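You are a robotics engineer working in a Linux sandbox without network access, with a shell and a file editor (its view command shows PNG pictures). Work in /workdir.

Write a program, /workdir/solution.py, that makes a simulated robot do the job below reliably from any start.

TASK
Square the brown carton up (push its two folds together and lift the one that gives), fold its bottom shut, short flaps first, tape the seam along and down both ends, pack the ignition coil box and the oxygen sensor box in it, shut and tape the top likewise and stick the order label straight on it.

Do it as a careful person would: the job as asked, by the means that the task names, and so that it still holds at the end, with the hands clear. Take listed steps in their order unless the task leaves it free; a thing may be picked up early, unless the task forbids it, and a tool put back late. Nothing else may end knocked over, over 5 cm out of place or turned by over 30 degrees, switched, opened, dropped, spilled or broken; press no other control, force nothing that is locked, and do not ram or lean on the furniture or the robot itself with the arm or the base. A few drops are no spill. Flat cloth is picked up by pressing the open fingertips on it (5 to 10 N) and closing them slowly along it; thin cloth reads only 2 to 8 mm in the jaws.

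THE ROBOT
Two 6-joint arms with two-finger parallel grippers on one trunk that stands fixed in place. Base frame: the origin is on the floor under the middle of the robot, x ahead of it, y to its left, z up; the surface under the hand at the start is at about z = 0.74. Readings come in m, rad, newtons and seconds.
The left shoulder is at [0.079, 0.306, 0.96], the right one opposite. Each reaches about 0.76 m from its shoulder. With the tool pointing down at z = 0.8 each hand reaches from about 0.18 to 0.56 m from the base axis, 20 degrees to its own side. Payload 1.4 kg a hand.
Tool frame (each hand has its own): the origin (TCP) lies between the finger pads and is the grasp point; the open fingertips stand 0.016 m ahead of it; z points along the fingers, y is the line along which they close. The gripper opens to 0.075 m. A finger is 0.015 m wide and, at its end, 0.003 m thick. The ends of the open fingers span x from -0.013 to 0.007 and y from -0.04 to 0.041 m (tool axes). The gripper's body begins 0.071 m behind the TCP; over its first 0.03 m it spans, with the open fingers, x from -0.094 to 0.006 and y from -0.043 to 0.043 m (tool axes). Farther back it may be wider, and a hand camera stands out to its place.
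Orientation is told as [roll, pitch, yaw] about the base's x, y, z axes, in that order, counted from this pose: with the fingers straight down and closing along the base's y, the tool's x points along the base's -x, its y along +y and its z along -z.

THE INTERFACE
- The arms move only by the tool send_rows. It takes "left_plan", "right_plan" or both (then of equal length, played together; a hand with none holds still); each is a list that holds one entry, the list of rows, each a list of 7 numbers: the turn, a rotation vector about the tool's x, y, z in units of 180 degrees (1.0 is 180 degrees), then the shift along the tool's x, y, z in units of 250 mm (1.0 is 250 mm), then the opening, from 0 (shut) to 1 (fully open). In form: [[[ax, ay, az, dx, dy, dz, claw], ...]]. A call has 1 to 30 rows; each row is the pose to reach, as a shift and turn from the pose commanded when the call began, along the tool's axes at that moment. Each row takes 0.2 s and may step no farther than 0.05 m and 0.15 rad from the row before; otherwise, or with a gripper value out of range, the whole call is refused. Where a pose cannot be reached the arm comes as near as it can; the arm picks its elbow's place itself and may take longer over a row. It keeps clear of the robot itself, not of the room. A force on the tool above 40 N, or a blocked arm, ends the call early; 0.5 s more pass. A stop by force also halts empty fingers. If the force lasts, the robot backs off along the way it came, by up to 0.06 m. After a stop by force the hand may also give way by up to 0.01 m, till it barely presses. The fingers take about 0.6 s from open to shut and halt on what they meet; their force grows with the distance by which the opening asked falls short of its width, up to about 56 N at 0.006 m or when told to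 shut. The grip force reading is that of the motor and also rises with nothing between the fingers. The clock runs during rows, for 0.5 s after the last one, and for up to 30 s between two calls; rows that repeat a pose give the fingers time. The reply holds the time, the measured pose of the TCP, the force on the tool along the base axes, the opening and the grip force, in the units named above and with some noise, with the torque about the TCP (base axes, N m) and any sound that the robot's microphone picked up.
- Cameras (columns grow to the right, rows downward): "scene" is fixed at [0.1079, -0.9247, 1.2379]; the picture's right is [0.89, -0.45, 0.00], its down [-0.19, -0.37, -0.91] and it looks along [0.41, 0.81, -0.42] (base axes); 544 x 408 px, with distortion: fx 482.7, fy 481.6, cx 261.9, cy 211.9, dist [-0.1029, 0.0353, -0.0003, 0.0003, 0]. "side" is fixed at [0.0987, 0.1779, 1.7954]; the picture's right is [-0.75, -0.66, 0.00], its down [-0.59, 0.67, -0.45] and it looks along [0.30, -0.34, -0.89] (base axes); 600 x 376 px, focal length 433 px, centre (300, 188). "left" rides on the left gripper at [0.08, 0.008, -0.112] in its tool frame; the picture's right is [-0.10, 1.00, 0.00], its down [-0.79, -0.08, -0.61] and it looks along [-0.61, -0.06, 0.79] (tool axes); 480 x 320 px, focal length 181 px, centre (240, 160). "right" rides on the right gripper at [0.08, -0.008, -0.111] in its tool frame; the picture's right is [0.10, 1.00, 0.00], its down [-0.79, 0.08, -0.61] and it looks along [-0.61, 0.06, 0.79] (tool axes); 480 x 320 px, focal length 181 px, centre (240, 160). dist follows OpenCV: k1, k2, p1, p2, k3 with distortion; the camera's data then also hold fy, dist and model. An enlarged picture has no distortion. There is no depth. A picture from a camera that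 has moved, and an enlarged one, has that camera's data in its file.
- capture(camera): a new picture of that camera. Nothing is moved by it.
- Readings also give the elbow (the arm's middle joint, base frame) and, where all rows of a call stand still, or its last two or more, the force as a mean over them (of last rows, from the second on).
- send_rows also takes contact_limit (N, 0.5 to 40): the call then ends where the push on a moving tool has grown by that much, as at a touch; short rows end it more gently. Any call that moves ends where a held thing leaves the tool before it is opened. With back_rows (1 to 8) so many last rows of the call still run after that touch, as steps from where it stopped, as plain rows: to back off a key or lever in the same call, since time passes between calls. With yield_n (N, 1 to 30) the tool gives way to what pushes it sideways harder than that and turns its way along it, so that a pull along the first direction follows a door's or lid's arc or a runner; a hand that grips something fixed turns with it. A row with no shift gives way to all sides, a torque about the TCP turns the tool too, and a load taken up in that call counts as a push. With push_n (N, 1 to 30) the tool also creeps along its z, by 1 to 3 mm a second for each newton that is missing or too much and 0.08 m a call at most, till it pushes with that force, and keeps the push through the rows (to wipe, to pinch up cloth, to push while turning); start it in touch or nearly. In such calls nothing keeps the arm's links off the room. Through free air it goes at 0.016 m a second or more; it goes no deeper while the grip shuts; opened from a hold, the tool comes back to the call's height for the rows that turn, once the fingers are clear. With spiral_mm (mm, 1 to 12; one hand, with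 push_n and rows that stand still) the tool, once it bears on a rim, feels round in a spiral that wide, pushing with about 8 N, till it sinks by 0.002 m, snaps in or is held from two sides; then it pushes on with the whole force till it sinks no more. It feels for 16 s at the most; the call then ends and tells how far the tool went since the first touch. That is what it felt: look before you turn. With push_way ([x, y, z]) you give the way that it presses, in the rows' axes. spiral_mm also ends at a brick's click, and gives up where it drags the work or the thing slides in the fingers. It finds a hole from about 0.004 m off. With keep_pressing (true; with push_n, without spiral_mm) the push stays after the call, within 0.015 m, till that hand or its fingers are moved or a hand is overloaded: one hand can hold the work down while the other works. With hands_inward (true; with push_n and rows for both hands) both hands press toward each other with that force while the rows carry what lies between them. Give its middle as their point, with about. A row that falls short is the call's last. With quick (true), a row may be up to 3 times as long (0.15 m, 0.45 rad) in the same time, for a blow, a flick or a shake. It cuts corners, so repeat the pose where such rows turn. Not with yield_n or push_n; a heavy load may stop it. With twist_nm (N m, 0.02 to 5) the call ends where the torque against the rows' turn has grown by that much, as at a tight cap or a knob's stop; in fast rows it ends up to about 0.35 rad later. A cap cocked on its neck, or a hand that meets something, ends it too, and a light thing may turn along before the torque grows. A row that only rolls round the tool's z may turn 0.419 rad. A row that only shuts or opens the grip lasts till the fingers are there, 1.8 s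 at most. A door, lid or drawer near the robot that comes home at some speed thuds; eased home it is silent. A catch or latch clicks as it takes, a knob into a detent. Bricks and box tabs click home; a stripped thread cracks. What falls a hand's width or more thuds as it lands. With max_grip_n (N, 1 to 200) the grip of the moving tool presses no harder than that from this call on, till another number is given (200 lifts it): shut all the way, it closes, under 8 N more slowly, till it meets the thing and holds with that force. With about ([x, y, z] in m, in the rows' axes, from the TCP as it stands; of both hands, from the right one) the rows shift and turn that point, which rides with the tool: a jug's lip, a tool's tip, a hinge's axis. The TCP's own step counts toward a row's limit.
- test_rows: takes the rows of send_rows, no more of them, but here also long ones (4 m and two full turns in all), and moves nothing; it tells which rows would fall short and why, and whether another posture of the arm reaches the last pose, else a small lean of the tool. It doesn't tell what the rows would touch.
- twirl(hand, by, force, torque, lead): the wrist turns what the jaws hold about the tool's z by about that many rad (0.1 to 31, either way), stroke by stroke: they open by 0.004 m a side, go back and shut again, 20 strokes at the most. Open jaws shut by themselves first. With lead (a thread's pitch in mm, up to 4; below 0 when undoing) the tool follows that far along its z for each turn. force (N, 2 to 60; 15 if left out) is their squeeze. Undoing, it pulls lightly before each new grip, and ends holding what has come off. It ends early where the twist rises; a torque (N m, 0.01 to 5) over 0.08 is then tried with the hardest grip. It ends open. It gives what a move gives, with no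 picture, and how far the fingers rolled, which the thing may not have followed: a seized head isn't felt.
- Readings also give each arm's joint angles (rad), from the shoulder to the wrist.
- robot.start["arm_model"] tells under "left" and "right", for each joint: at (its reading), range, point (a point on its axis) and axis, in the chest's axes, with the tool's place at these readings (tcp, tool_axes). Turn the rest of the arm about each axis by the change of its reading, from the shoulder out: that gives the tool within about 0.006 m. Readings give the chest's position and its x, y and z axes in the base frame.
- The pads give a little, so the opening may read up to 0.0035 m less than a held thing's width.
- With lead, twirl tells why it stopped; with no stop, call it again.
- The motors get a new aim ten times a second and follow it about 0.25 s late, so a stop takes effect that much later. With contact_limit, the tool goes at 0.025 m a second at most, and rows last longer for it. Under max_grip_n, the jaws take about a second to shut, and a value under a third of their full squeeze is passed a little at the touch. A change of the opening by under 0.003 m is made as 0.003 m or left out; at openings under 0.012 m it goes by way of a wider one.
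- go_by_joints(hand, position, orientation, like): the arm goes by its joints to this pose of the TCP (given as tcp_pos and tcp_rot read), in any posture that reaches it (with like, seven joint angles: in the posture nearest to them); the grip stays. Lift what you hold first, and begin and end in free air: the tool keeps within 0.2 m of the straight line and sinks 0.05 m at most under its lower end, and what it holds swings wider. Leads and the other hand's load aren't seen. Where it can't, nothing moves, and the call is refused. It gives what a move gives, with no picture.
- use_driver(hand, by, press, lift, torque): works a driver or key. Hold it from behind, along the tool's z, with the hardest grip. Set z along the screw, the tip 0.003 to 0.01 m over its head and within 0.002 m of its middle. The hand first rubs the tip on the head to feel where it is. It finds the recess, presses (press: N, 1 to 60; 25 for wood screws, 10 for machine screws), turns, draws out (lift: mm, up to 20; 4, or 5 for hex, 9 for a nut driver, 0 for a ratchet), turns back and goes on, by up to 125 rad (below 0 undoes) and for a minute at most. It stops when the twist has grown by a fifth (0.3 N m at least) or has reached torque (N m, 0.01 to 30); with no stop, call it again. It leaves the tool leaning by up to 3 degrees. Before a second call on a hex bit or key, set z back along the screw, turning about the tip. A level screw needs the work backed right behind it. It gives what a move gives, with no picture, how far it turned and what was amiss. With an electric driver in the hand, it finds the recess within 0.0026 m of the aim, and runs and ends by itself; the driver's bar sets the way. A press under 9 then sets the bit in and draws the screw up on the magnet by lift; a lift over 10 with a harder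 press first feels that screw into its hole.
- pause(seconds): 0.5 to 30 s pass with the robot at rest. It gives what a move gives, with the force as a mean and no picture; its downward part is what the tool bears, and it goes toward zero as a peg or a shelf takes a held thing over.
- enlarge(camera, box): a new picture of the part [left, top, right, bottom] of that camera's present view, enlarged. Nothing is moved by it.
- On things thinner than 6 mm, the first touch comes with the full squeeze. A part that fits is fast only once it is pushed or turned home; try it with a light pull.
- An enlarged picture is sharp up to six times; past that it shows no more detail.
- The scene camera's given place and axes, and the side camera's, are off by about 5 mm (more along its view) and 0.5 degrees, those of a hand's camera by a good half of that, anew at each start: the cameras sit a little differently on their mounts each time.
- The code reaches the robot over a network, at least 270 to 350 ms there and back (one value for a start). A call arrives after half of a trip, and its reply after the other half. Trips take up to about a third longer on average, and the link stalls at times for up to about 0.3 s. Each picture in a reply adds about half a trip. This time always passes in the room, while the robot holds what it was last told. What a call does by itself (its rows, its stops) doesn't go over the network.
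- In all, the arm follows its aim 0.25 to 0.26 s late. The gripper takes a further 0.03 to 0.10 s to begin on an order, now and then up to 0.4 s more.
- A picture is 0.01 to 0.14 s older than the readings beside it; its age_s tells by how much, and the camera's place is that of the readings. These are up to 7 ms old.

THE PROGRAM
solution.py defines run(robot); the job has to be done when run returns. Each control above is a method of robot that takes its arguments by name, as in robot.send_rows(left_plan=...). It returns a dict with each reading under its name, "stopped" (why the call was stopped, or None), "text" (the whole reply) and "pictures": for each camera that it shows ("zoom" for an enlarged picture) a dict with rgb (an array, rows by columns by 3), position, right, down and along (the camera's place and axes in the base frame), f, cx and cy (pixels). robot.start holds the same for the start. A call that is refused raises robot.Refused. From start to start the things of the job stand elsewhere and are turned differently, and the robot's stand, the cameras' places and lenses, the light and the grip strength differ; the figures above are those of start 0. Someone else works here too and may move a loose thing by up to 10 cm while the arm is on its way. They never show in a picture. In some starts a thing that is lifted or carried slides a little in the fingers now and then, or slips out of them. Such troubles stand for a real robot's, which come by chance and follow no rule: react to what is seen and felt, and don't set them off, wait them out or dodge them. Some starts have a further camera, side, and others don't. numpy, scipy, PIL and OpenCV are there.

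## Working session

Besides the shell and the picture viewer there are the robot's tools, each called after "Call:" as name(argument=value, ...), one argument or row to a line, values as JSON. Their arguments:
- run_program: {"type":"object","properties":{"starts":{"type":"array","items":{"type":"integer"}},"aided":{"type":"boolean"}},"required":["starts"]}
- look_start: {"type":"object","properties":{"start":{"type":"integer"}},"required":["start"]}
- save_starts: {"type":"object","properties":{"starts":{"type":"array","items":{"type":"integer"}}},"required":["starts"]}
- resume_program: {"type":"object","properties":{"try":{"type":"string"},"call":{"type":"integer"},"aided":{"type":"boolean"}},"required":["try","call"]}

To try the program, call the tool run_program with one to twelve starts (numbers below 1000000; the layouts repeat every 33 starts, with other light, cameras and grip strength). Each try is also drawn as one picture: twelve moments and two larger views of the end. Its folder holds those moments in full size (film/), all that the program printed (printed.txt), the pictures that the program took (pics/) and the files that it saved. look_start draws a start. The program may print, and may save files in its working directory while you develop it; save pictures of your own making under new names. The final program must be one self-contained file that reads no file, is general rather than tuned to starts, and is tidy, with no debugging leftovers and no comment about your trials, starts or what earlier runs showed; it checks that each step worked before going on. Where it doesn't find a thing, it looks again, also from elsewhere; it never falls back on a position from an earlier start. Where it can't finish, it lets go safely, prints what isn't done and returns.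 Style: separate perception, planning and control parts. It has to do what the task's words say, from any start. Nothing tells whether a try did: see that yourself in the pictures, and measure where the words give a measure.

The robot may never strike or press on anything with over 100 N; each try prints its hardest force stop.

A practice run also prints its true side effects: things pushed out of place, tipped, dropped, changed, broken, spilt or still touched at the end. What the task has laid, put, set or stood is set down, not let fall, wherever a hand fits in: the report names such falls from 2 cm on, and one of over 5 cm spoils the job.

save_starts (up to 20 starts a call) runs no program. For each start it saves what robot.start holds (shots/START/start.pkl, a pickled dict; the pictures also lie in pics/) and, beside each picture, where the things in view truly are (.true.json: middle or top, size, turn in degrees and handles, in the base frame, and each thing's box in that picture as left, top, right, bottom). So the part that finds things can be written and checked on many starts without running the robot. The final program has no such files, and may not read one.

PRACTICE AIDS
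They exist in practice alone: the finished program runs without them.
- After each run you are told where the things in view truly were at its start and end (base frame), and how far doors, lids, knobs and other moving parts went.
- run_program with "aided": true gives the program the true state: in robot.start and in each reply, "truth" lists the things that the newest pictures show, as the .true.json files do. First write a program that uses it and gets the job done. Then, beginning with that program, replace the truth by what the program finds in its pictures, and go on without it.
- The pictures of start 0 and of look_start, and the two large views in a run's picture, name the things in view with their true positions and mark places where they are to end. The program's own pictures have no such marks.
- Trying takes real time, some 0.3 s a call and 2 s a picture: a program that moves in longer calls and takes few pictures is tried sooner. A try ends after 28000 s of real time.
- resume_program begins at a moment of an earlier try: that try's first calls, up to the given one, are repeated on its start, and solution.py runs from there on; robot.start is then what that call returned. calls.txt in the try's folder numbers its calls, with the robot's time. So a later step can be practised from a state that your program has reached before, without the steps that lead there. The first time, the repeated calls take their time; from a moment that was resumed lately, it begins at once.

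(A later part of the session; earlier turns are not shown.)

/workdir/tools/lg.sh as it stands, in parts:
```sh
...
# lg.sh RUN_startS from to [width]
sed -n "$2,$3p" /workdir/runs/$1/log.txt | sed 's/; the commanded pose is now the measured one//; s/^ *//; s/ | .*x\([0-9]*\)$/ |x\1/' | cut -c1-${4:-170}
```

```bash
cd /workdir && cat src/c_vision.py
```

```text
def ramp_up(v, low, high):
    return np.clip((v - low) / (high - low), 0, 1)


def sample(image, U):
    U = np.clip(U, -9, 9999).astype(np.float32)
    if not U.size:
        return np.zeros(U.shape[:-1], np.float32)
    flat = U.reshape(len(U), -1, 2)
    return cv2.remap(image, flat[..., 0], flat[..., 1], cv2.INTER_LINEAR, borderMode=cv2.BORDER_CONSTANT).reshape(U.shape[:-1])


def grid(x, y, step, z):
    return np.stack(np.meshgrid(np.arange(x[0], x[1] + 1e-6, step), np.arange(y[0], y[1] + 1e-6, step), z), -1)[:, :, 0]


class Picture:
    """A picture with its camera's pose, its colours and the depth of what hides the view."""

    def __init__(self, data, camera):
        self.camera, self.rgb, self.arm, self.grey = camera, data['rgb'], None, None
        u, _, v = np.linalg.svd(np.column_stack([data['right'], data['down'], data['along']]))
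        self.told = self.T = pose(u @ v, data['position'])
        self.focal = vec(data['f'], data.get('fy', data['f']))
        self.centre = vec(data['cx'], data['cy']) - 0.5
        self.dist = data.get('dist', [0] * 5)
        self.size = self.rgb.shape[1::-1]
        r, g, b = cv2.split(np.log(cv2.GaussianBlur(self.rgb.astype(np.float32), (0, 0), 0.6) + 12))
        self.light, self.warm, self.green = (r + g + b) / 3, r - b, g - (r + b) / 2
        self.free = np.full(self.light.shape, 9, np.float32)
        self.maps = {}

    def bend(self, x, y):
        k1, k2, p1, p2, k3 = self.dist
        r = np.minimum(x * x + y * y, 1.5)
        g = 1 + k1 * r + k2 * r * r + k3 * r ** 3
        return np.stack([x * g + 2 * p1 * x * y + p2 * (r + 2 * x * x), y * g + p1 * (r + 2 * y * y) + 2 * p2 * x * y], -1)

    def project(self, P, T=None):
        T = self.T if T is None else T
        C = (np.asarray(P) - T[:3, 3]) @ T[:3, :3]
        depth = np.maximum(C[..., 2], 0.005)
        return self.bend(C[..., 0] / depth, C[..., 1] / depth) * self.focal + self.centre

    def rays(self, U):
        want = p = (U - self.centre) / self.focal
        for _ in range(3):
            p = p + want - self.bend(p[..., 0], p[..., 1])
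        D = np.concatenate([p, np.ones_like(p[..., :1])], -1) @ self.T[:3, :3].T
        return D / np.linalg.norm(D, axis=-1, keepdims=True)

    def range_to(self, P):
        return np.linalg.norm(P - self.T[:3, 3], axis=-1)

    def shows(self, P):
        return sample(self.free, self.project(P)) > self.range_to(P)

    def hide(self, balls, blocks):
        """Notes how far the view reaches before it meets one of these."""
        w, h = self.size[0] // 4, self.size[1] // 4
        U = (np.stack(np.meshgrid(np.arange(w), np.arange(h)), -1) + 0.5) * self.size / (w, h) - 0.5
        rays, offset = self.rays(U.reshape(-1, 2)), balls[:, :3] - self.T[:3, 3]
        along = rays @ offset.T
        inside = balls[:, 3] ** 2 - (offset ** 2).sum(1) + along ** 2
        depth = np.where((inside > 0) & (along > 0), along - np.sqrt(np.abs(inside)), 9).min(-1)
        depth = np.min([depth] + [block.depth(self.T[:3, 3], rays) for block in blocks], 0).reshape(h, w).astype(np.float32)
        self.free = cv2.erode(cv2.resize(depth, self.size, interpolation=cv2.INTER_NEAREST), np.ones((5, 5)),
                              borderType=cv2.BORDER_CONSTANT, borderValue=0)

    def table_colour(self):
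        """Brightness and hue of the commonest colour where the table lies, if enough of it shows."""
        P = grid((0.33, 0.7), (-0.6, 0.35), 0.01, TABLE).reshape(-1, 3)
        U = self.project(P[self.shows(P)])
        if len(U) < 50:
            return []
        C = np.column_stack([sample(c, U) for c in (self.light, self.warm, self.green)])
        C = C[(C[:, 0] > np.percentile(C[:, 0], 80) - 0.6) & (np.abs(C[:, 1] - 0.06) < 0.22) & (np.abs(C[:, 2] - 0.01) < 0.06)]
        return [np.median(C[C[:, 1] < np.percentile(C[:, 1], 15) + 0.1], 0)] if len(C) >= 200 else []

    def colour(self, name):
        """How much each pixel looks like that colour, from 0 to 1."""
        if name not in self.maps:
            light, warm, green = self.light - self.grey[0], self.warm - self.grey[1], self.green - self.grey[2]
            plain = ramp_up(np.abs(warm), 0.25, 0.15) * ramp_up(np.abs(green), 0.12, 0.06)
            self.maps[name] = {
                'brown': lambda: ramp_up(warm, 0.09, 0.24) * ramp_up(green / np.maximum(warm, 0.2), -0.2, -0.1),
                'red': lambda: ramp_up(warm / 2 - green, 0.12, 0.32) * ramp_up(green / np.maximum(warm, 0.2), -0.1, -0.25),
                'blue': lambda: ramp_up(-warm, 0.12, 0.32) * ramp_up(green + warm / 2, 0.05, -0.03),
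                'green': lambda: ramp_up(green - np.abs(warm) / 5, 0.04, 0.15),
                'white': lambda: ramp_up(light, 0.05, 0.25) * plain,
                'dark': lambda: ramp_up(light, -0.15, -0.4) * plain,
            }[name]().astype(np.float32)
        return self.maps[name]


def nudged(T, twist):
    return pose(from_rotvec(twist[3:]) @ T[:3, :3], T[:3, 3] + twist[:3])


def first_hit(picture, U, parts, poses):
    """For each pixel: the distance to the nearest part, its index and its normal."""
    rays, eye = picture.rays(U), picture.T[:3, 3]
    hits = [part.hit((eye - T[:3, 3]) @ T[:3, :3], rays @ T[:3, :3]) for part, T in zip(parts, poses)]
    depth = np.array([d for d, _ in hits])
    index, each = depth.argmin(0), np.arange(len(U))
    return depth[index, each], index, np.array([n @ T[:3, :3].T for (_, n), T in zip(hits, poses)])[index, each]


class Edges:
    """Points on the edges of the parts that a picture should show."""

    def __init__(self, picture, parts, poses, unseen_too=False):
        self.picture, rows = picture, []
        for k, (part, T) in enumerate(zip(parts, poses)):
            eye = (picture.T[:3, 3] - T[:3, 3]) @ T[:3, :3]
            facing = part.normals @ eye > part.offsets
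            for a, b, f, g in part.edges:
                if facing[f] != facing[g] or (facing[f] and part.normals[f] @ part.normals[g] < 0.5):
                    A, B = part.corners[a], part.corners[b]
                    sweep = np.cross(unit(A - eye), unit(B - eye))
                    count = int(min(np.linalg.norm(sweep) * picture.focal[0] / 6, np.linalg.norm(B - A) / 0.007) + 0.5)
                    out = T[:3, :3] @ unit(sweep) * np.sign(sweep @ (A - part.corners.mean(0)) + 1e-12)
                    rows += [(k, *(A + (B - A) * (i + 0.5) / count), *out) for i in range(count)]
        rows = np.array(rows).reshape(-1, 7)
        self.part, self.local, self.out = rows[:, 0].astype(int), rows[:, 1:4], rows[:, 4:]
        P = self.points(poses)
        self.U, self.depth = picture.project(P), picture.range_to(P)
        self.normal = picture.project(P + self.out * 1e-4) - self.U
        self.normal /= np.linalg.norm(self.normal, axis=1, keepdims=True) + 1e-12
        (d0, _, _), (d1, k1, n1), (d2, k2, n2) = (first_hit(picture, self.U + s * self.normal, parts, poses) for s in (-0.01, -1.3, 1.3))
        colours = np.array([part.colour for part in parts])
        self.colour = colours[self.part]
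        self.outline = np.isinf(d2) | (colours[k2] != self.colour)
        d3, k3, _ = first_hit(picture, self.U + 4 * self.normal, parts, poses)
        step = self.outline | ((n1 * n2).sum(1) < 0.95) | (np.minimum(d2, 9) - self.depth > 0.02)
        self.outline &= np.isinf(d3) | (colours[k3] != self.colour)
        keep = (d0 > self.depth - 0.002) & step & (unseen_too | picture.shows(P))
        for name in ('part', 'local', 'out', 'U', 'depth', 'normal', 'colour', 'outline'):
            setattr(self, name, getattr(self, name)[keep])

    def points(self, poses):
        T = np.array(poses)[self.part]
        return np.einsum('nij,nj->ni', T[:, :3, :3], self.local) + T[:, :3, 3]

    def offsets(self, poses, camera):
        return ((self.picture.project(self.points(poses), camera) - self.U) * self.normal).sum(1)

    def evidence(self, reach):
        """How much the picture looks like each edge, pixel by pixel across it."""
        picture, k = self.picture, np.arange(-reach, reach + 1)[None, :, None]
        if not len(self.U):
            return np.zeros((0, 2 * reach + 1), np.float32)
        line = self.U[:, None] + k * self.normal[:, None]
        beside = self.normal[:, None, ::-1] * (1.5, -1.5)

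        def profile(image, kernel):
            return cv2.filter2D(sum(sample(image, line + s * beside) for s in (-1, 0, 1)) / 3, -1, np.float32([kernel]))
        slope = np.abs(profile(picture.light, (1, 0, -1)))
        peak = slope / (slope + 0.05) * (slope / (cv2.dilate(slope, np.ones((1, 3))) + 1e-6)) ** 3 * ramp_up(slope, 0.01, 0.03)
        score = 0.6 * peak
        for name in set(self.colour):
            step = np.clip(profile(picture.colour(name), (0.2, 0.3, 0.5, 0, -0.5, -0.3, -0.2)), 0, 1)
            rows = self.outline & (self.colour == name)
            score[rows] = (step ** 2 * (0.6 + 0.6 * peak) + 0.2 * peak)[rows]
        return score * (sample(picture.free, line) > self.depth[:, None])


def settle(J, evidence, prior, mean, starts, widths):
    """From each start, the change that draws the edges onto the evidence; gives the best and its information."""
    reach = evidence.shape[1] // 2
    k, rows = np.arange(-reach, reach + 1, dtype=np.float32), np.arange(len(J))
    trust = min(0.6, 120 / max(len(J), 1))
    for width in widths:
        kernel = np.exp(-0.5 * (k[np.abs(k) <= 3 * width + 1] / width) ** 2)[None]
        mass, moment = (cv2.filter2D(e, -1, kernel, borderType=cv2.BORDER_CONSTANT) for e in (evidence, evidence * k))
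        for _ in range(4):
            at = np.clip(starts @ J.T + reach, 0, 2 * reach - 1e-3)
            i, part = at.astype(int), at % 1
            m, s = (t[rows, i] * (1 - part) + t[rows, i + 1] * part for t in (mass, moment))
            weight = trust * m / (m + 0.3 + 0.1 * width) / max(width / 2, 0.8) ** 2
            information = (J.T * weight[:, None]) @ J + prior
            starts = np.linalg.solve(information, ((weight * s / (m + 1e-9)) @ J + prior @ mean)[..., None])[..., 0]
    score = trust * np.log1p(m / 0.4).sum(1) - 0.5 * (((starts - mean) @ prior) * (starts - mean)).sum(1)
    return starts[score.argmax()], information[score.argmax()]


def fit(things, spreads, pictures, doubt):
    """Moves the things' states and the cameras until the edges match.

    doubt is the covariance of the cameras' poses. Gives the cameras' twists, the covariance of states and
    twists, and for each thing and picture how many points of the outline were found and how many sought.
    """
    parts = [part for thing in things for part in thing.parts]
    owner = np.concatenate([[i] * len(thing.parts) for i, thing in enumerate(things)])
    cuts = np.cumsum([len(thing.state) for thing in things])
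    first, cameras = np.concatenate([thing.state for thing in things]), [p.T for p in pictures]
    covariance = block_diag(np.diag(np.maximum(np.concatenate(spreads), 1e-5) ** 2), doubt)
    prior, root, n = np.linalg.inv(covariance), np.linalg.cholesky(covariance), cuts[-1]

    def posed(x):
        return [T for thing, state in zip(things, np.split(first + x[:n], cuts)) for T in thing.poses(state)]

    def aimed(x):
        return [nudged(T, twist) for T, twist in zip(cameras, x[n:].reshape(-1, 6))]
    x, rng = np.zeros(len(prior)), np.random.default_rng(0)
    for scatter, count, widths in ((1, 40, (12, 7, 4, 2.5)), (0.4, 16, (6, 3, 1.5)), (0, 1, (2, 1.2)), (0, 1, (1,))):
        poses = posed(x)
        for picture, T in zip(pictures, aimed(x)):
            picture.T = T
        edges = [Edges(picture, parts, poses) for picture in pictures]
        J = []
        for i, step in enumerate(np.eye(len(x)) * 1e-4):
            moved = posed(x + step) if i < n else poses
            J.append(np.concatenate([e.offsets(moved, T) for e, T in zip(edges, aimed(x + step))]) / 1e-4)
        J = np.array(J).T
        if len(J) < 10:
            return np.zeros(len(doubt)), covariance, np.zeros((2, len(things), len(pictures)))
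        reach = int(min(110, 8 + 3 * widths[0] + 2.5 * scatter * np.median(np.linalg.norm(J @ root, axis=1))))
        evidence = np.vstack([e.evidence(reach) for e in edges])
        starts = rng.normal(size=(count, len(x))) @ root.T * scatter * np.linspace(0, 1.5, count)[:, None]
        change, information = settle(J, evidence, prior, -x, starts, widths)
        x = x + change
    for thing, state in zip(things, np.split(first + x[:n], cuts)):
        thing.state = state
    for picture, T in zip(pictures, aimed(x)):
        picture.T = T
    found = evidence[:, reach - 2:reach + 3].max(1) > 0.25
    counts = np.zeros((2, len(things), len(pictures)))
    for i, (e, hits) in enumerate(zip(edges, np.split(found, np.cumsum([len(e.U) for e in edges])))):
        counts[..., i] = [np.bincount(owner[e.part], weights, len(things)) for weights in (e.outline & hits, e.outline)]
    return x[n:], np.linalg.inv(information), counts


def swing(thing, index, pictures):
    """Turns a flap to the angle at which its edges stand out most, if that is clearly another one."""
    def agreement(angle):
        state = np.where(np.arange(len(thing.state)) == index, angle, thing.state)
        hits = np.vstack([Edges(picture, thing.parts, thing.poses(state)).evidence(12).reshape(-1, 5, 5).max(2) for picture in pictures])
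        return (np.minimum(hits, 0.4) @ (-0.25, -0.15, 1, -0.15, -0.25) - 0.06).sum() - 4 * min(abs(angle - thing.state[index]) / 0.3, 1), state
    thing.state = max(map(agreement, np.radians(np.arange(-8, 96, 4))), key=lambda result: result[0])[1]


def likely_places(thing, pictures, count=3):
    """Places over the table where a patch of the first part's colour and size shows."""
    corners = thing.corners()
    patch = np.vstack([c for c, part in zip(corners, thing.parts) if isinstance(thing, Carton) or part is thing.parts[0]])
    P = grid((0.12, 0.95), (-0.85, 0.5), 0.01, patch[:, 2].mean())
    seen = [p.shows(P) for p in pictures]
    share = sum(sample(p.colour(thing.parts[0].colour), p.project(P)) * s for p, s in zip(pictures, seen)) / (sum(seen) + 0.5)
    size = np.linalg.norm(patch[:, :2].std(0)) / 0.025
    blob = cv2.GaussianBlur(share ** 2, (0, 0), size) - cv2.GaussianBlur(share ** 2, (0, 0), 2 * size)
    peaks = np.where(blob >= cv2.dilate(blob, np.ones((11, 11))), blob, -1).ravel()
    return P.reshape(-1, 3)[np.argsort(-peaks)[:count], :2], apply(inv(thing.frame), patch.mean(0))


def search(thing, pictures):
    """Puts the thing where its outline fits the pictures best, anywhere on the table."""
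    places, middle = likely_places(thing, pictures)
    margin = 0.03 * np.linalg.norm(np.ptp(np.vstack(thing.corners()), axis=0)) + 0.003
    shifts = grid(both(5 * margin), both(5 * margin), margin, 0).reshape(-1, 1, 3)
    best = -np.inf, thing.state
    for place in places:
        for yaw in np.radians(thing.yaws):
            state = np.r_[place - (rot(Z, yaw) @ middle)[:2], yaw, thing.state[3:]]
            poses, score = thing.poses(state), np.zeros(len(shifts))
            for picture in (p for p in pictures if p.shows(vec(*place, TABLE + middle[2]) + 2 * shifts).any()):
                edges = Edges(picture, thing.parts, poses, unseen_too=True)
                chosen = np.flatnonzero(edges.outline)[::edges.outline.sum() // 50 + 1]
                for name in set(edges.colour[chosen]):
                    rows = chosen[edges.colour[chosen] == name]
                    P, out = edges.points(poses)[rows] + shifts, edges.out[rows] * margin
                    inside, outside = (sample(picture.colour(name), picture.project(P + s * out)) for s in (-1, 1))
                    score += ((inside - outside * 0.8 - 0.1) * picture.shows(P)).sum(1) / len(chosen)
            if score.max() > best[0]:
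                state[:2] += shifts[score.argmax(), 0, :2]
                best = score.max(), state
    thing.state = best[1]


def table_edge(pictures, things):
    """The table's near edge as a frame whose x points onto the table: the nearest clear line before the things."""
    along = np.arange(-0.6, 0.35, 0.01)
    depths, slopes = np.arange(0.12, 0.42, 0.002), np.arange(-0.3, 0.3, 0.005)
    P = grid((-0.1, 0.64), (along[0], along[-1]), 0.002, TABLE)
    votes, seen = 0, 0.3
    for picture in pictures:
        U, shown = picture.project(P), cv2.erode(picture.shows(P).astype(np.float32), np.ones((3, 15)))
        slope = sum(np.abs(cv2.filter2D(cv2.blur(sample(c, U), (1, 5)), -1, np.float32([(-1, -1, 0, 1, 1)]))) * w
                    for c, w in ((picture.light, 1), (picture.warm, 2)))
        slope = np.maximum(slope - cv2.blur(slope, (21, 1)), 0)
        votes, seen = votes + cv2.dilate(slope / (slope + 0.06), np.ones((1, 3))) * shown, seen + shown
    votes = (votes / seen)[::5].astype(np.float32)
    lines = depths[:, None, None] + slopes[:, None] * along
    support = votes[np.arange(len(along)), np.round((lines + 0.1) / 0.002).astype(int)].mean(-1)
    for thing in things:
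        support *= depths[:, None] + slopes * thing.state[1] < thing.state[0] - 0.02
    i, j = np.unravel_index((support * (1 + 3 * depths[:, None])).argmax(), support.shape)
    return flat_pose(depths[i], 0, -math.atan(slopes[j]))


def tape_contrast(carton, pictures):
    """How much warmer in hue than the board beside it the track is: down one end, along the seam and down the other end."""
    def contrast(picture, along, height, normal):
        P = apply(top, [(x * side, along, height) for x in (0.008, 0.013, 0.038, 0.045) for side in (1, -1)])
        if picture.shows(P).all() and unit(picture.T[:3, 3] - P[0]) @ top[:3, :3] @ normal > 0.25:
            return sample(picture.warm, picture.project(P)) @ np.repeat((0.25, -0.25), 4)
        return np.nan
    top, end, depths = carton.top, LENGTH / 2 + BOARD, (-0.041, -0.024, -0.008)
    track = [(-end, z, -Y) for z in depths] + [(y, BOARD / 2, Z) for y in np.linspace(*both(0.097), 12)] + [(end, z, Y) for z in depths[::-1]]
    return np.fmax.reduce([[contrast(picture, *spot) for spot in track] for picture in pictures])


def area_inside(item, carton, pictures):
    """The share of the item's top that shows in the open carton."""
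    P = apply(carton.frame, grid(both(WIDTH / 2), both(LENGTH / 2), 0.005, item.size[2] + 2 * BOARD).reshape(-1, 3))
    shown = [sample(p.colour(item.parts[0].colour), p.project(P))
             * (first_hit(p, p.project(P), carton.parts, carton.poses(carton.state))[0] > p.range_to(P)) for p in pictures]
    return (np.max(shown, 0) > 0.4).sum() * 0.005 ** 2 / (item.size[0] * item.size[1])


class Calibration:
    """A Kalman filter for how far the arms and the cameras truly lie from their readings."""
    OFFSET, DRIFT, FLEX, BASE, MOUNT = slice(0, 6), slice(6, 12), slice(12, 14), slice(14, 17), slice(17, 23)
    ARM_DOUBT = [rad(1.8)] * 6 + [rad(0.15)] * 6 + [0.0003, 0.0015] + [0.005] * 3 + [0.002] * 3 + [rad(0.3)] * 3
    CAMERA_DOUBT = [0.006] * 3 + [rad(0.5)] * 3
    NOISE = [0.0007] * 3 + [rad(0.12)] * 3
    GIVE = vec(0.0012, 0.007)

    def __init__(self):
        self.where = {'left': np.arange(23), 'right': 23 + np.arange(23), 'scene': 46 + np.arange(6), 'side': 52 + np.arange(6)}
        self.first = np.square(self.ARM_DOUBT * 2 + self.CAMERA_DOUBT * 2)
        self.x, self.P = 0 * self.first, np.diag(self.first)

    def of(self, name):
        return self.x[self.where[name]]

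    def joint_errors(self, side, torque):
        x = self.of(side)
        return x[self.OFFSET] + x[self.DRIFT] + np.repeat(self.GIVE + x[self.FLEX], 3) * torque

    def base_error(self, side):
        return self.of(side)[self.BASE]

    def forget(self, side, travel):
        """The part of an arm's error that belongs to its posture fades as the joints travel."""
        keep = np.ones(len(self.x))
        keep[self.where[side][self.DRIFT]] = math.exp(-travel / 2)
        self.x, self.P = self.x * keep, self.P * np.outer(keep, keep) + np.diag(self.first * (1 - keep ** 2))

    def aim(self, picture):
        """Gives the picture its camera's likeliest pose, and tells how that depends on the errors."""
        x, H = self.of(picture.camera), np.zeros((6, len(self.x)))
        if picture.arm is None:
            picture.T, slopes = nudged(picture.told, x), np.eye(6)
        else:
            kin, q, torque = picture.arm
            true = q + self.joint_errors(picture.camera, torque)
            T = shifted(kin.fk(true) @ inv(kin.fk(q)) @ picture.told, x[self.BASE])
            J, axes = kin.jacobian(true, T[:3, 3]), np.kron(np.eye(2), T[:3, :3])
            picture.T = nudged(T, axes @ x[self.MOUNT])
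            slopes = np.hstack([J, J, (J * torque).reshape(6, 2, 3).sum(2), np.eye(6, 3), axes])
        H[:, self.where[picture.camera]] = slopes
        return H

    def doubt(self, H):
        return H @ self.P @ H.T + np.diag(np.square(self.NOISE * (len(H) // 6)))

    def learn(self, H, twists, covariance):
        doubt = self.doubt(H)
        gain = self.P @ H.T @ np.linalg.inv(doubt)
        self.x, self.P = self.x + gain @ twists, self.P + gain @ (covariance - doubt) @ gain.T


class Eyes:
    """Takes pictures, finds the things in them and keeps the calibration up to date."""

    def __init__(self, robot, hands, calibration):
        self.robot, self.hands, self.calibration = robot, {hand.side: hand for hand in hands}, calibration
        self.first = {name: Picture(data, name) for name, data in robot.start['pictures'].items()}
        self.mounts = {side: inv(hand.kin.fk(hand.q)) @ self.first[side].told for side, hand in self.hands.items()}
        self.fixed = [name for name in self.first if name not in self.hands]
        self.greys = {name: [] for name in self.first}

    def place(self, picture, blocks):
        """Sets the camera's pose, and marks what the robot and the blocks hide."""
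        hand = self.hands.get(picture.camera)
        picture.arm = hand and (hand.kin, hand.kin.ik(picture.told @ inv(self.mounts[hand.side]))[0], hand.torque)
        self.calibration.aim(picture)
        balls = []
        for other in self.hands.values():
            P, r = arm_balls(other.kin, other.kin.ik(other.pose)[0][None], hand_balls(other.width))
            balls.append(np.c_[P[0], r][:-3] if other is hand else np.c_[P[0], r + 0.01])
        picture.hide(np.vstack(balls), [*TRUNK, *blocks])
        return picture

    def preview(self, camera, blocks):
        """A stand-in for the picture that the camera would take now."""
        picture, hand = self.first[camera], self.hands.get(camera)
        if hand:
            picture.told = hand.kin.fk(hand.q) @ self.mounts[camera]
        return self.place(picture, blocks)

    def picture(self, camera, blocks=()):
        picture = self.place(Picture(self.robot.capture(camera=camera)['pictures'][camera], camera), blocks)
        self.greys[camera] += picture.table_colour()
        greys = self.greys[camera] or [(np.median(picture.light), 0.05, 0.01)]
        picture.grey = np.r_[greys[-1][0], np.median(greys, 0)[1:]]
        return picture

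    def pictures(self, thing, blocks, most=3):
        """New pictures from the cameras that have the best view of the thing."""
        def worth(camera):
            return Edges(self.preview(camera, blocks), thing.parts, thing.poses(thing.state)).outline.sum()
        worths = {camera: worth(camera) for camera in self.first}
        cameras = [*self.hands, *sorted(self.fixed, key=worths.get, reverse=True)]
        return [self.picture(camera, blocks) for camera in [c for c in cameras if worths[c] >= 0.3 * max(worths.values())][:most]]

    def aim(self, pictures):
        return np.vstack([self.calibration.aim(picture) for picture in pictures])

    def match(self, things, spreads, pictures):
        """Fits the things to the pictures, without those that disagree; gives the share of the outline found, or 0."""
        states, pictures = [thing.state for thing in things], list(pictures)
        while pictures:
            H = self.aim(pictures)
            twists, covariance, (found, sought) = fit(things, spreads, pictures, self.calibration.doubt(H))
            by_picture = (found.sum(0) + 4) / (sought.sum(0) + 6)
            if by_picture.min() > 0.5 and all(found.sum(1) > 0.5 * sought.sum(1) + 3):
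                self.calibration.learn(H, twists, covariance[-len(H):, -len(H):])
                return found.sum() / sought.sum()
            for thing, state in zip(things, states):
                thing.state = state
            if by_picture.max() < 0.75:
                break
            del pictures[by_picture.argmin()]
        return 0

    def follow(self, thing, spread, pictures):
        """Fits a thing that is about where it is thought to be; flaps in doubt are tried at all angles."""
        state, loose = thing.state, [i for i in range(4, len(spread)) if spread[i] >= Carton.LOOSE and isinstance(thing, Carton)]
        if loose:
            fit([thing], [spread], pictures, self.calibration.doubt(self.aim(pictures)))
            for index in loose:
                swing(thing, index, pictures)
        found = self.match([thing], [spread], pictures)
        thing.state = thing.state if found else state
        return found

    def find(self, thing, pictures):
        """Searches the whole table for the thing, in each shape that it may have."""
        best = 0, thing.state
        for thing.state in thing.shapes():
            self.aim(pictures)
            search(thing, pictures)
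            found = self.follow(thing, thing.spread(0.015, 0.15, *thing.play), pictures)
            best = (found, thing.state) if found > best[0] else best
            if found > 0.8:
                break
        found, thing.state = best
        return found

    def locate(self, thing, spread, pictures):
        return self.follow(thing, spread, pictures) or self.find(thing, pictures)

    def settle_stance(self, carton, pictures):
        """Decides whether the carton has come into its new stance or is still in the former one."""
        results = []
        for carton.stance, carton.taped, carton.state in ((carton.stance, carton.taped, carton.state), carton.former):
            results.append((self.find(carton, pictures), carton.stance, carton.taped, carton.state))
        found, carton.stance, carton.taped, carton.state = max(results)
        carton.former = None if found else carton.former
        return found
```

```bash
cd /workdir && cat tools/lg.sh; grep -H -E "TAPE|INSIDE" runs/063_start*/log.txt | sed 's#runs/063_##; s#/log.txt##' | cut -c1-130; sed -n '1843,1846p;1925,1929p' solution.py
```

```text
#!/bin/bash
# lg.sh RUN_startS from to [width]
sed -n "$2,$3p" /workdir/runs/$1/log.txt | sed 's/; the commanded pose is now the measured one//; s/^ *//; s/ | .*x\([0-9]*\)$/ |x\1/' | cut -c1-${4:-170}
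start1:  TAPE 43 45 48 54 53 53 52 52 50 49 48 48 46 45 47 58 55 58
start1:  INSIDE ignition coil box 1.00
start1:  INSIDE oxygen sensor box 1.18
start1:  TAPE 46 44 43 55 53 52 53 52 51 49 49 47 46 45 4 -2 13 50
start17:  TAPE 39 38 41 46 45 45 44 44 43 42 41 40 40 42 43 64 61 61
start17:  INSIDE ignition coil box 1.02
start17:  INSIDE oxygen sensor box 1.15
start17:  TAPE 43 41 41 44 38 36 36 38 37 37 36 30 40 33 38 58 60 62
start26:  TAPE 37 36 35 47 47 48 48 47 46 44 43 42 42 42 45 60 58 58
start26:  INSIDE oxygen sensor box 1.13
start26:  INSIDE ignition coil box 1.03
start26:  TAPE 44 46 47 48 44 41 39 37 36 35 36 35 36 38 41 57 55 52
start28:  TAPE 25 25 27 52 51 51 51 50 49 49 47 48 47 47 49 62 61 59
start28:  INSIDE ignition coil box 1.02
start28:  INSIDE oxygen sensor box 1.09
start28:  TAPE 33 30 28 51 46 47 47 46 45 45 43 43 43 44 45 61 60 nan
start29:  TAPE -0 -0 -0 48 48 48 41 0 -0 -0 -1 -0 45 46 49 64 0 -0
start3:  TAPE 38 34 33 53 49 50 48 47 45 43 43 41 42 43 46 61 59 58
start3:  INSIDE oxygen sensor box 1.10
start3:  INSIDE ignition coil box 1.04
start3:  TAPE 39 38 41 52 45 42 41 39 37 36 36 36 38 40 44 51 49 49
start30:  TAPE 36 nan nan 50 52 53 53 52 51 51 49 50 49 49 51 60 57 57
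start4:  TAPE 36 35 37 55 56 56 55 53 51 51 50 51 53 54 55 62 60 60
start4:  INSIDE ignition coil box 0.96
start4:  INSIDE oxygen sensor box 1.13
start4:  TAPE 44 39 38 55 55 54 53 52 51 50 50 51 52 53 54 55 53 51
start7:  TAPE 51 54 57 49 44 43 41 38 36 34 34 34 34 36 39 62 60 60
start8:  TAPE 45 46 47 47 47 47 47 47 47 45 44 43 44 45 48 58 58 55
start8:  INSIDE ignition coil box 0.98
start8:  INSIDE oxygen sensor box 1.11
start8:  TAPE 44 45 46 47 43 41 40 39 37 37 38 40 40 39 44 56 58 53
        self.confirm(carton, 0.006, 0.04, 0.01, [0.05] * 4)
        top, gun = carton.top, Taping(carton.top, right.grasp)
        self.go(left, *shutting(top), within=0.02)
        carton.state[3:] = math.pi / 2
        self.confirm(carton, 0.006, 0.04, 0, [0.04] * 4)
        down = stroke()
        self.go(right, *down[:3], within=0.02)
        self.go(right, *down[3:], rest=2, within=0.025)
        self.release(right, item.width + 0.009)
```

```bash
cd /workdir && tools/lg.sh 063_start29 140 210 190
```

```text
. 457 c191 seize:1594 |r [414 -691 761] e[-1 -1 7] F[-1 -1 2] w21.8 C[369 -166 866] -39 t90 lw=89 fb=40 rb=88 bb=45 lb=87
. 459 c192 take:1603 |r [416 -690 789] e[1 -0 4] F[0 -2 -5] w21.8 C[369 -166 866] -39 t90 lw=89 fb=40 rb=88 bb=45 lb=87
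. 467 c194 tape:1842 |r [579 -221 1090] e[-2 -0 4] F[2 -0 -3] w21.8 C[369 -166 866] -39 t90 lw=89 fb=40 rb=88 bb=45 lb=87
m33 ok carton [416 -108] [51.5 88.8 40.1 89.3 45.8 86.2] E[-2 -1 -1] 0 t90 lw=89 fb=40 rb=88 bb=45 lb=87 |x1
. 475 c198 tape:1845 |l [363 -72 919] e[-6 -1 -1] F[-1 0 21] w29.4 C[369 -165 866] -39 t90 lw=89 fb=90 rb=90 bb=90 lb=90
. 479 c199 tape:1847 |r [552 -196 1059] e[-2 2 1] F[7 -4 -4] w21.8 C[369 -165 866] -39 t90 lw=89 fb=90 rb=90 bb=90 lb=90
FEEL [0 3 1]
TEXT send_rows ['heard: rip']
. 487 c201 tape:1849 |r [515 -169 1119] e[-1 -0 -6] F[0 -0 1] w21.8 C[369 -165 866] -39 t90 lw=89 fb=90 rb=90 bb=90 lb=90
FEEL [-3 2 -5]
TEXT send_rows ['heard: rip, rip']
. 491 c202 tape:1851 |r [445 -112 1120] e[2 -2 1] F[0 -0 4] w21.8 C[369 -165 866] -39 t90 lw=89 fb=90 rb=90 bb=90 lb=90
. 499 c204 tape:1852 |l [450 -65 919] e[-1 -1 1] F[-0 1 19] w0.0 C[369 -165 866] -39 t90 lw=89 fb=90 rb=90 bb=90 lb=90
TEXT send_rows ['heard: snap, rip, rip']
. 506 c205 tape:1853 |r [267 26 1082] e[3 -6 -2] F[1 -0 3] w21.8 C[369 -165 866] -39 t90 lw=89 fb=90 rb=90 bb=90 lb=90
FEEL [-6 -10 2]
TEXT send_rows ['heard: rip']
. 511 c206 tape:1855 |r [202 81 1032] e[1 -1 4] F[-0 -0 -2] w21.8 C[369 -165 866] -39 t90 lw=89 fb=90 rb=90 bb=90 lb=90
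. 512 c207 tape:1856 |l [450 -65 918] e[-1 -0 0] F[0 -0 18] w0.0 C[369 -165 866] -39 t90 lw=89 fb=90 rb=90 bb=90 lb=90
TEXT send_rows ['heard: rip']
. 514 c208 tape:1857 |r [221 65 1031] e[3 -4 3] F[-4 4 -4] w21.8 C[369 -165 866] -39 t90 lw=89 fb=90 rb=90 bb=90 lb=90
FEEL [-3 -10 8]
TEXT send_rows ['heard: snap']
. 519 c209 tape:1859 |r [279 21 1057] e[-3 4 10] F[-6 5 -4] w21.8 C[369 -165 866] -39 t90 lw=89 fb=90 rb=90 bb=90 lb=90
. 520 c210 tape:1860 |l [451 -65 919] e[0 -0 1] F[-1 -1 19] w0.0 C[370 -165 866] -39 t90 lw=89 fb=90 rb=90 bb=90 lb=90
. 527 c211 tape:1861 |r [377 -58 1199] e[0 -1 3] F[-1 -0 -6] w21.8 C[370 -166 866] -39 t90 lw=89 fb=90 rb=90 bb=90 lb=90
. 532 c212 tape:1862 |l [378 31 977] e[2 -2 1] F[3 -1 2] w0.0 C[370 -166 866] -39 t90 lw=89 fb=90 rb=90 bb=90 lb=90
. 540 c214 put:1611 |r [414 -692 792] e[-1 -2 8] F[-2 3 -4] w21.8 C[370 -166 866] -39 t90 lw=89 fb=90 rb=90 bb=90 lb=90
. 543 c215 put:1612 |r [426 -691 764] e[11 -1 12] F[-0 2 3] w21.8 C[370 -166 866] -39 t90 lw=89 fb=90 rb=90 bb=90 lb=90
. 545 c216 release:1606 |r [411 -686 746] e[-3 4 -6] F[-1 1 0] w74.9 C[370 -166 866] -39 t90 lw=89 fb=90 rb=90 bb=90 lb=90
. 546 c217 leave:1618 |r [413 -687 824] e[-2 2 -10] F[-0 -1 -1] w74.9 C[370 -166 866] -39 t90 lw=89 fb=90 rb=90 bb=90 lb=90
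. 549 c218 watch:1501 |l [351 92 1101] e[1 -1 2] F[0 0 -1] w74.9 C[370 -166 866] -39 t90 lw=89 fb=90 rb=90 bb=90 lb=90
. 556 c219 check_tape:1870 |r [514 -341 904] e[-3 2 -7] F[2 -1 -1] w74.9 C[370 -166 866] -39 t90 lw=89 fb=90 rb=90 bb=90 lb=90
m34 ok carton [416 -105] [51.2 90.0 90.0 90.0 90.0 90.0] E[-3 2 -1] 0 t90 lw=89 fb=90 rb=90 bb=90 lb=90 |x3
TAPE -0 -0 -0 48 48 48 41 0 -0 -0 -1 -0 45 46 49 64 0 -0
PRINT Trying to tape the bottom: a stretch of the seam is bare [('tape', 1864), ('check_tape', 1873)]
. 558 c223 let_go:1541 |r [514 -340 905] e[-1 1 0] F[-4 2 -2] w74.9 C[370 -166 866] -39 t90 lw=89 fb=90 rb=90 bb=90 lb=90
. 560 c224 let_go:1542 |r [514 -340 905] e[-1 1 0] F[-2 -0 -0] w74.9 C[370 -166 866] -39 t90 lw=89 fb=90 rb=90 bb=90 lb=90
. 563 c225 let_go:1543 |r [507 -372 971] e[2 -1 0] F[4 -2 2] w74.9 C[370 -166 866] -39 t90 lw=89 fb=90 rb=90 bb=90 lb=90
. 565 c226 watch:1501 |r [335 -289 1025] e[3 -1 1] F[0 0 1] w74.9 C[370 -166 866] -39 t90 lw=89 fb=90 rb=90 bb=90 lb=90
. 568 c227 look_round:1526 |l [308 176 1089] e[-2 2 -0] F[-0 1 -0] w74.9 C[370 -166 866] -39 t90 lw=89 fb=90 rb=90 bb=90 lb=90
. 571 c228 look_round:1526 |r [319 -425 1048] e[-1 1 -2] F[-1 0 -2] w74.9 C[370 -166 866] -39 t90 lw=89 fb=90 rb=90 bb=90 lb=90
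. 575 c233 look_round:1526 |l [359 -15 1058] e[1 -4 1] F[-1 0 0] w74.9 C[370 -166 866] -39 t90 lw=89 fb=90 rb=90 bb=90 lb=90
. 578 c234 look_round:1526 |r [373 -444 1036] e[1 0 2] F[-1 2 -0] w74.9 C[370 -166 866] -39 t90 lw=89 fb=90 rb=90 bb=90 lb=90
m35 ok carton [417 -107] [51.4 88.8 89.2 85.5 89.1 89.1] E[-2 0 -1] 0 t90 lw=89 fb=90 rb=90 bb=90 lb=90 |x1
m36 ok coil [341 217] [44.7] E[-4 -1] -0 t0 |x0
m37 ok sensor [347 104] [15.3] E[-3 0] 0 t0 |x0
m38 NO label [456 134] [-8.9] E[-3 -1] 0 t0 |x1
m39 NO label [720 -130] [-45.0] E[261 -265] -36 t0 |x2
m40 ok gun [463 -652] [23.9] E[-1 4] -0 t0 |x1
m41 ok leaflet [681 -296] [3.6] |x2
. 594 c239 look_round:1526 |l [443 233 1053] e[0 2 -2] F[2 1 0] w74.9 C[370 -166 866] -39 t90 lw=89 fb=90 rb=90 bb=90 lb=90
. 597 c240 look_round:1526 |r [412 -227 1043] e[2 1 1] F[-2 -1 -1] w74.9 C[370 -166 866] -39 t90 lw=89 fb=90 rb=90 bb=90 lb=90
m42 NO label [456 134] [-8.9] E[-3 -1] 0 t0 |x2
m43 NO label [779 -412] [0.0] E[320 -547] 9 t0 |x1
. 603 c245 look_round:1526 |l [389 186 992] e[-2 1 2] F[0 0 1] w74.9 C[370 -166 866] -39 t90 lw=89 fb=90 rb=90 bb=90 lb=90
. 606 c246 look_round:1526 |r [426 -514 1005] e[-2 -2 0] F[-2 1 -2] w74.9 C[370 -166 866] -39 t90 lw=89 fb=90 rb=90 bb=90 lb=90
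m44 ok label [454 135] [-9.0] E[-5 -0] 0 t0 |x5
. 611 c251 tape:1840 |l [372 -72 1015] e[2 -2 -1] F[-1 -0 -1] w74.9 C[370 -166 866] -39 t90 lw=89 fb=90 rb=90 bb=90 lb=90
. 616 c252 seize:1590 |r [428 -686 849] e[2 3 5] F[-1 2 0] w74.9 C[370 -166 866] -39 t90 lw=89 fb=90 rb=90 bb=90 lb=90
m45 ok gun [465 -653] [23.7] E[1 3] -0 t0 |x3
. 620 c255 seize:1593 |r [426 -689 751] e[-1 2 -3] F[-0 1 0] w74.9 C[370 -166 866] -39 t90 lw=89 fb=90 rb=90 bb=90 lb=90
. 622 c256 seize:1594 |r [426 -689 750] e[-1 2 -4] F[-0 0 3] w21.8 C[370 -166 866] -39 t90 lw=89 fb=90 rb=90 bb=90 lb=90
. 623 c257 take:1603 |r [427 -689 779] e[-0 2 -5] F[0 -2 -5] w21.8 C[370 -166 866] -39 t90 lw=89 fb=90 rb=90 bb=90 lb=90
. 632 c259 tape:1842 |r [583 -220 1081] e[-0 1 -5] F[2 -1 -4] w21.8 C[370 -166 866] -39 t90 lw=89 fb=90 rb=90 bb=90 lb=90
m46 ok carton [416 -107] [51.5 89.0 89.7 86.5 83.9 88.4] E[-3 0 -1] 1 t90 lw=89 fb=90 rb=90 bb=90 lb=90 |x1
. 640 c263 tape:1845 |l [348 -58 918] e[-21 12 -2] F[-2 2 24] w30.7 C[372 -163 866] -39 t90 lw=89 fb=90 rb=90 bb=90 lb=90
PRINT Trying to tape the bottom: something holds the left hand back [('tape', 1845), ('go', 1483)]
. 643 c264 let_go:1541 |l [349 -58 920] e[1 0 2] F[2 -2 2] w30.4 C[371 -164 866] -39 t90 lw=89 fb=90 rb=90 bb=90 lb=90
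. 645 c265 let_go:1542 |l [349 -58 920] e[0 0 2] F[1 -1 1] w50.2 C[371 -164 866] -39 t90 lw=89 fb=90 rb=90 bb=90 lb=90
. 648 c266 let_go:1543 |l [325 -38 982] e[-2 1 -4] F[1 0 -1] w50.5 C[371 -164 866] -39 t90 lw=89 fb=90 rb=90 bb=90 lb=90
```

```bash
cd /workdir && cat tools/lib.py; cat tools/ed.py; grep -n "Lifted" -r old/src_062 | head; ls runs/063_start29 | head -8; ls runs/063_start29/pics | tail -3
```

```text
import sys,time,os; sys.path.insert(0,'/workdir/tools')
from util import *
for _f in sorted(glob.glob('/workdir/src/*.py'))+['/workdir/exp/dev.py']: exec(compile(open(_f).read(),_f,'exec'))
print=log=_print
_s=start(5); K={h:Kinematics(_s['arm_model'][h],np.array(_s['chest position'])) for h in('left','right')}
def sub(p,a,b,n=1):
    p='/workdir/'+p; s=open(p).read(); assert s.count(a)>=1,(p,a); open(p,'w').write(s.replace(a,b) if n==0 else s.replace(a,b,n))
def between(p,a,b,new):
    p='/workdir/'+p; s=open(p).read(); i=s.index(a); j=s.index(b,i) if b else len(s); open(p,'w').write(s[:i]+new+s[j:])
G,T,V,P,S,C,J=['src/%s.py'%n for n in 'a_geom b_things c_vision d_plan d_strokes e_control f_job'.split()]
old/src_062/b_things.py:152:class Lifted(Thing):
calls.txt
film
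film.png
log.txt
m001.jpg
m001.pkl
m002.jpg
m002.pkl
469_left.png
470_side.json
470_side.png
```

```bash
cd /workdir && for s in 1 3 4 7 8 17 24 26 28 29 30; do echo "== $s"; grep -E "FEEL|put:1612" runs/063_start$s/log.txt | sed 's/.*put:1612 |. \[[^]]*\] \(e\[[^]]*\]\).*/PUT\1/; s/ *FEEL //' | tr '\n' ' '; echo; done
```

```text
== 1
PUTe[-2 -2 2] PUTe[-4 0 -2] [-3 9 -3] [-10 7 -8] [-4 -8 1] [-12 -15 4] PUTe[-3 -2 -2] PUTe[-2 1 -0] PUTe[-2 -0 -4] PUTe[3 1 2] [-2 6 -4] [-4 2 -6] [-3 -9 1] [-9 -10 -2] PUTe[-2 -1 -4] PUTe[-1 -0 -2] PUTe[-1 -1 1] PUTe[-1 -3 -2] 
== 3
PUTe[-3 2 0] [-2 7 -7] [1 -3 -4] [-4 -11 -1] [-8 -12 5] PUTe[-2 -0 -1] PUTe[-2 -0 -0] PUTe[-5 -1 -0] PUTe[-0 -0 1] [-3 5 3] [-7 2 -4] [-6 -11 0] [-7 -8 4] PUTe[1 -3 3] 
== 4
PUTe[-0 -2 3] [-1 7 -4] [-6 -0 -8] [-7 -11 1] [-10 -15 6] PUTe[-2 1 -1] PUTe[-1 0 3] PUTe[-1 -1 1] [-3 5 -7] [-5 2 -7] [-6 -13 1] [-11 -10 -3] PUTe[-1 0 2] PUTe[-2 0 -1] 
== 7
PUTe[-1 0 -2] PUTe[-1 2 0] PUTe[-1 1 -1] [0 6 1] [-6 4 -4] [-5 -3 -1] [-12 -15 7] PUTe[-1 -1 -2] PUTe[-1 1 -1] PUTe[-1 -0 -1] PUTe[-2 -1 -1] PUTe[-2 -3 2] PUTe[-3 -1 2] PUTe[-3 -2 -1] 
== 8
PUTe[1 -0 5] PUTe[-3 2 -1] PUTe[0 0 0] [-3 4 0] [-7 1 -4] [-9 -13 -0] [-6 -9 4] PUTe[-3 1 -1] PUTe[-3 1 -0] PUTe[-5 2 -2] [3 3 2] [-3 3 -5] [-7 -5 1] [-5 -8 5] PUTe[-1 2 -2] PUTe[-2 0 -5] 
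== 17
PUTe[1 -1 3] PUTe[-4 1 -4] [-3 6 -6] [-1 0 -5] [-6 -12 1] [-10 -13 2] PUTe[-2 1 0] PUTe[-3 2 -0] PUTe[-0 2 -2] [-1 4 0] [-6 2 -5] [-6 -9 2] [-7 -10 6] PUTe[-3 -2 -2] PUTe[-1 0 -0] 
== 24
PUTe[1 -3 4] PUTe[-3 0 -1] PUTe[-2 0 2] [-4 4 -4] [-1 -1 1] [-9 -13 -1] [-3 -5 2] PUTe[3 -3 2] PUTe[-2 -2 2] PUTe[-1 -0 -0] PUTe[4 -4 1] 
== 26
PUTe[-1 1 -1] PUTe[-4 -1 -4] [0 5 -5] [-1 -2 -5] [-7 -10 1] [-8 -12 3] PUTe[-3 2 -2] PUTe[-0 -0 -0] PUTe[-1 1 -1] [-1 3 -3] [-4 1 -5] [-8 -13 2] [-6 -9 4] PUTe[2 -2 3] PUTe[2 -1 8] 
== 28
PUTe[2 -2 4] [0 4 -7] [3 -4 -4] [-4 -9 2] [-5 -10 4] PUTe[-2 1 -0] PUTe[-2 -2 1] PUTe[-2 0 2] [1 2 1] [-4 3 -3] [-4 -9 2] [-3 -6 3] PUTe[-2 -1 -2] PUTe[-3 -0 -4] 
== 29
PUTe[-1 -2 4] PUTe[6 5 4] PUTe[-2 0 -1] [0 3 1] [-3 2 -5] [-6 -10 2] [-3 -10 8] PUTe[11 -1 12] PUTe[5 -2 2] PUTe[0 -2 3] PUTe[-5 0 -4] 
== 30
PUTe[2 -2 2] [0 6 1] [-8 3 -6] [-6 -5 1] [-12 -13 6] PUTe[-3 1 -1] 
```

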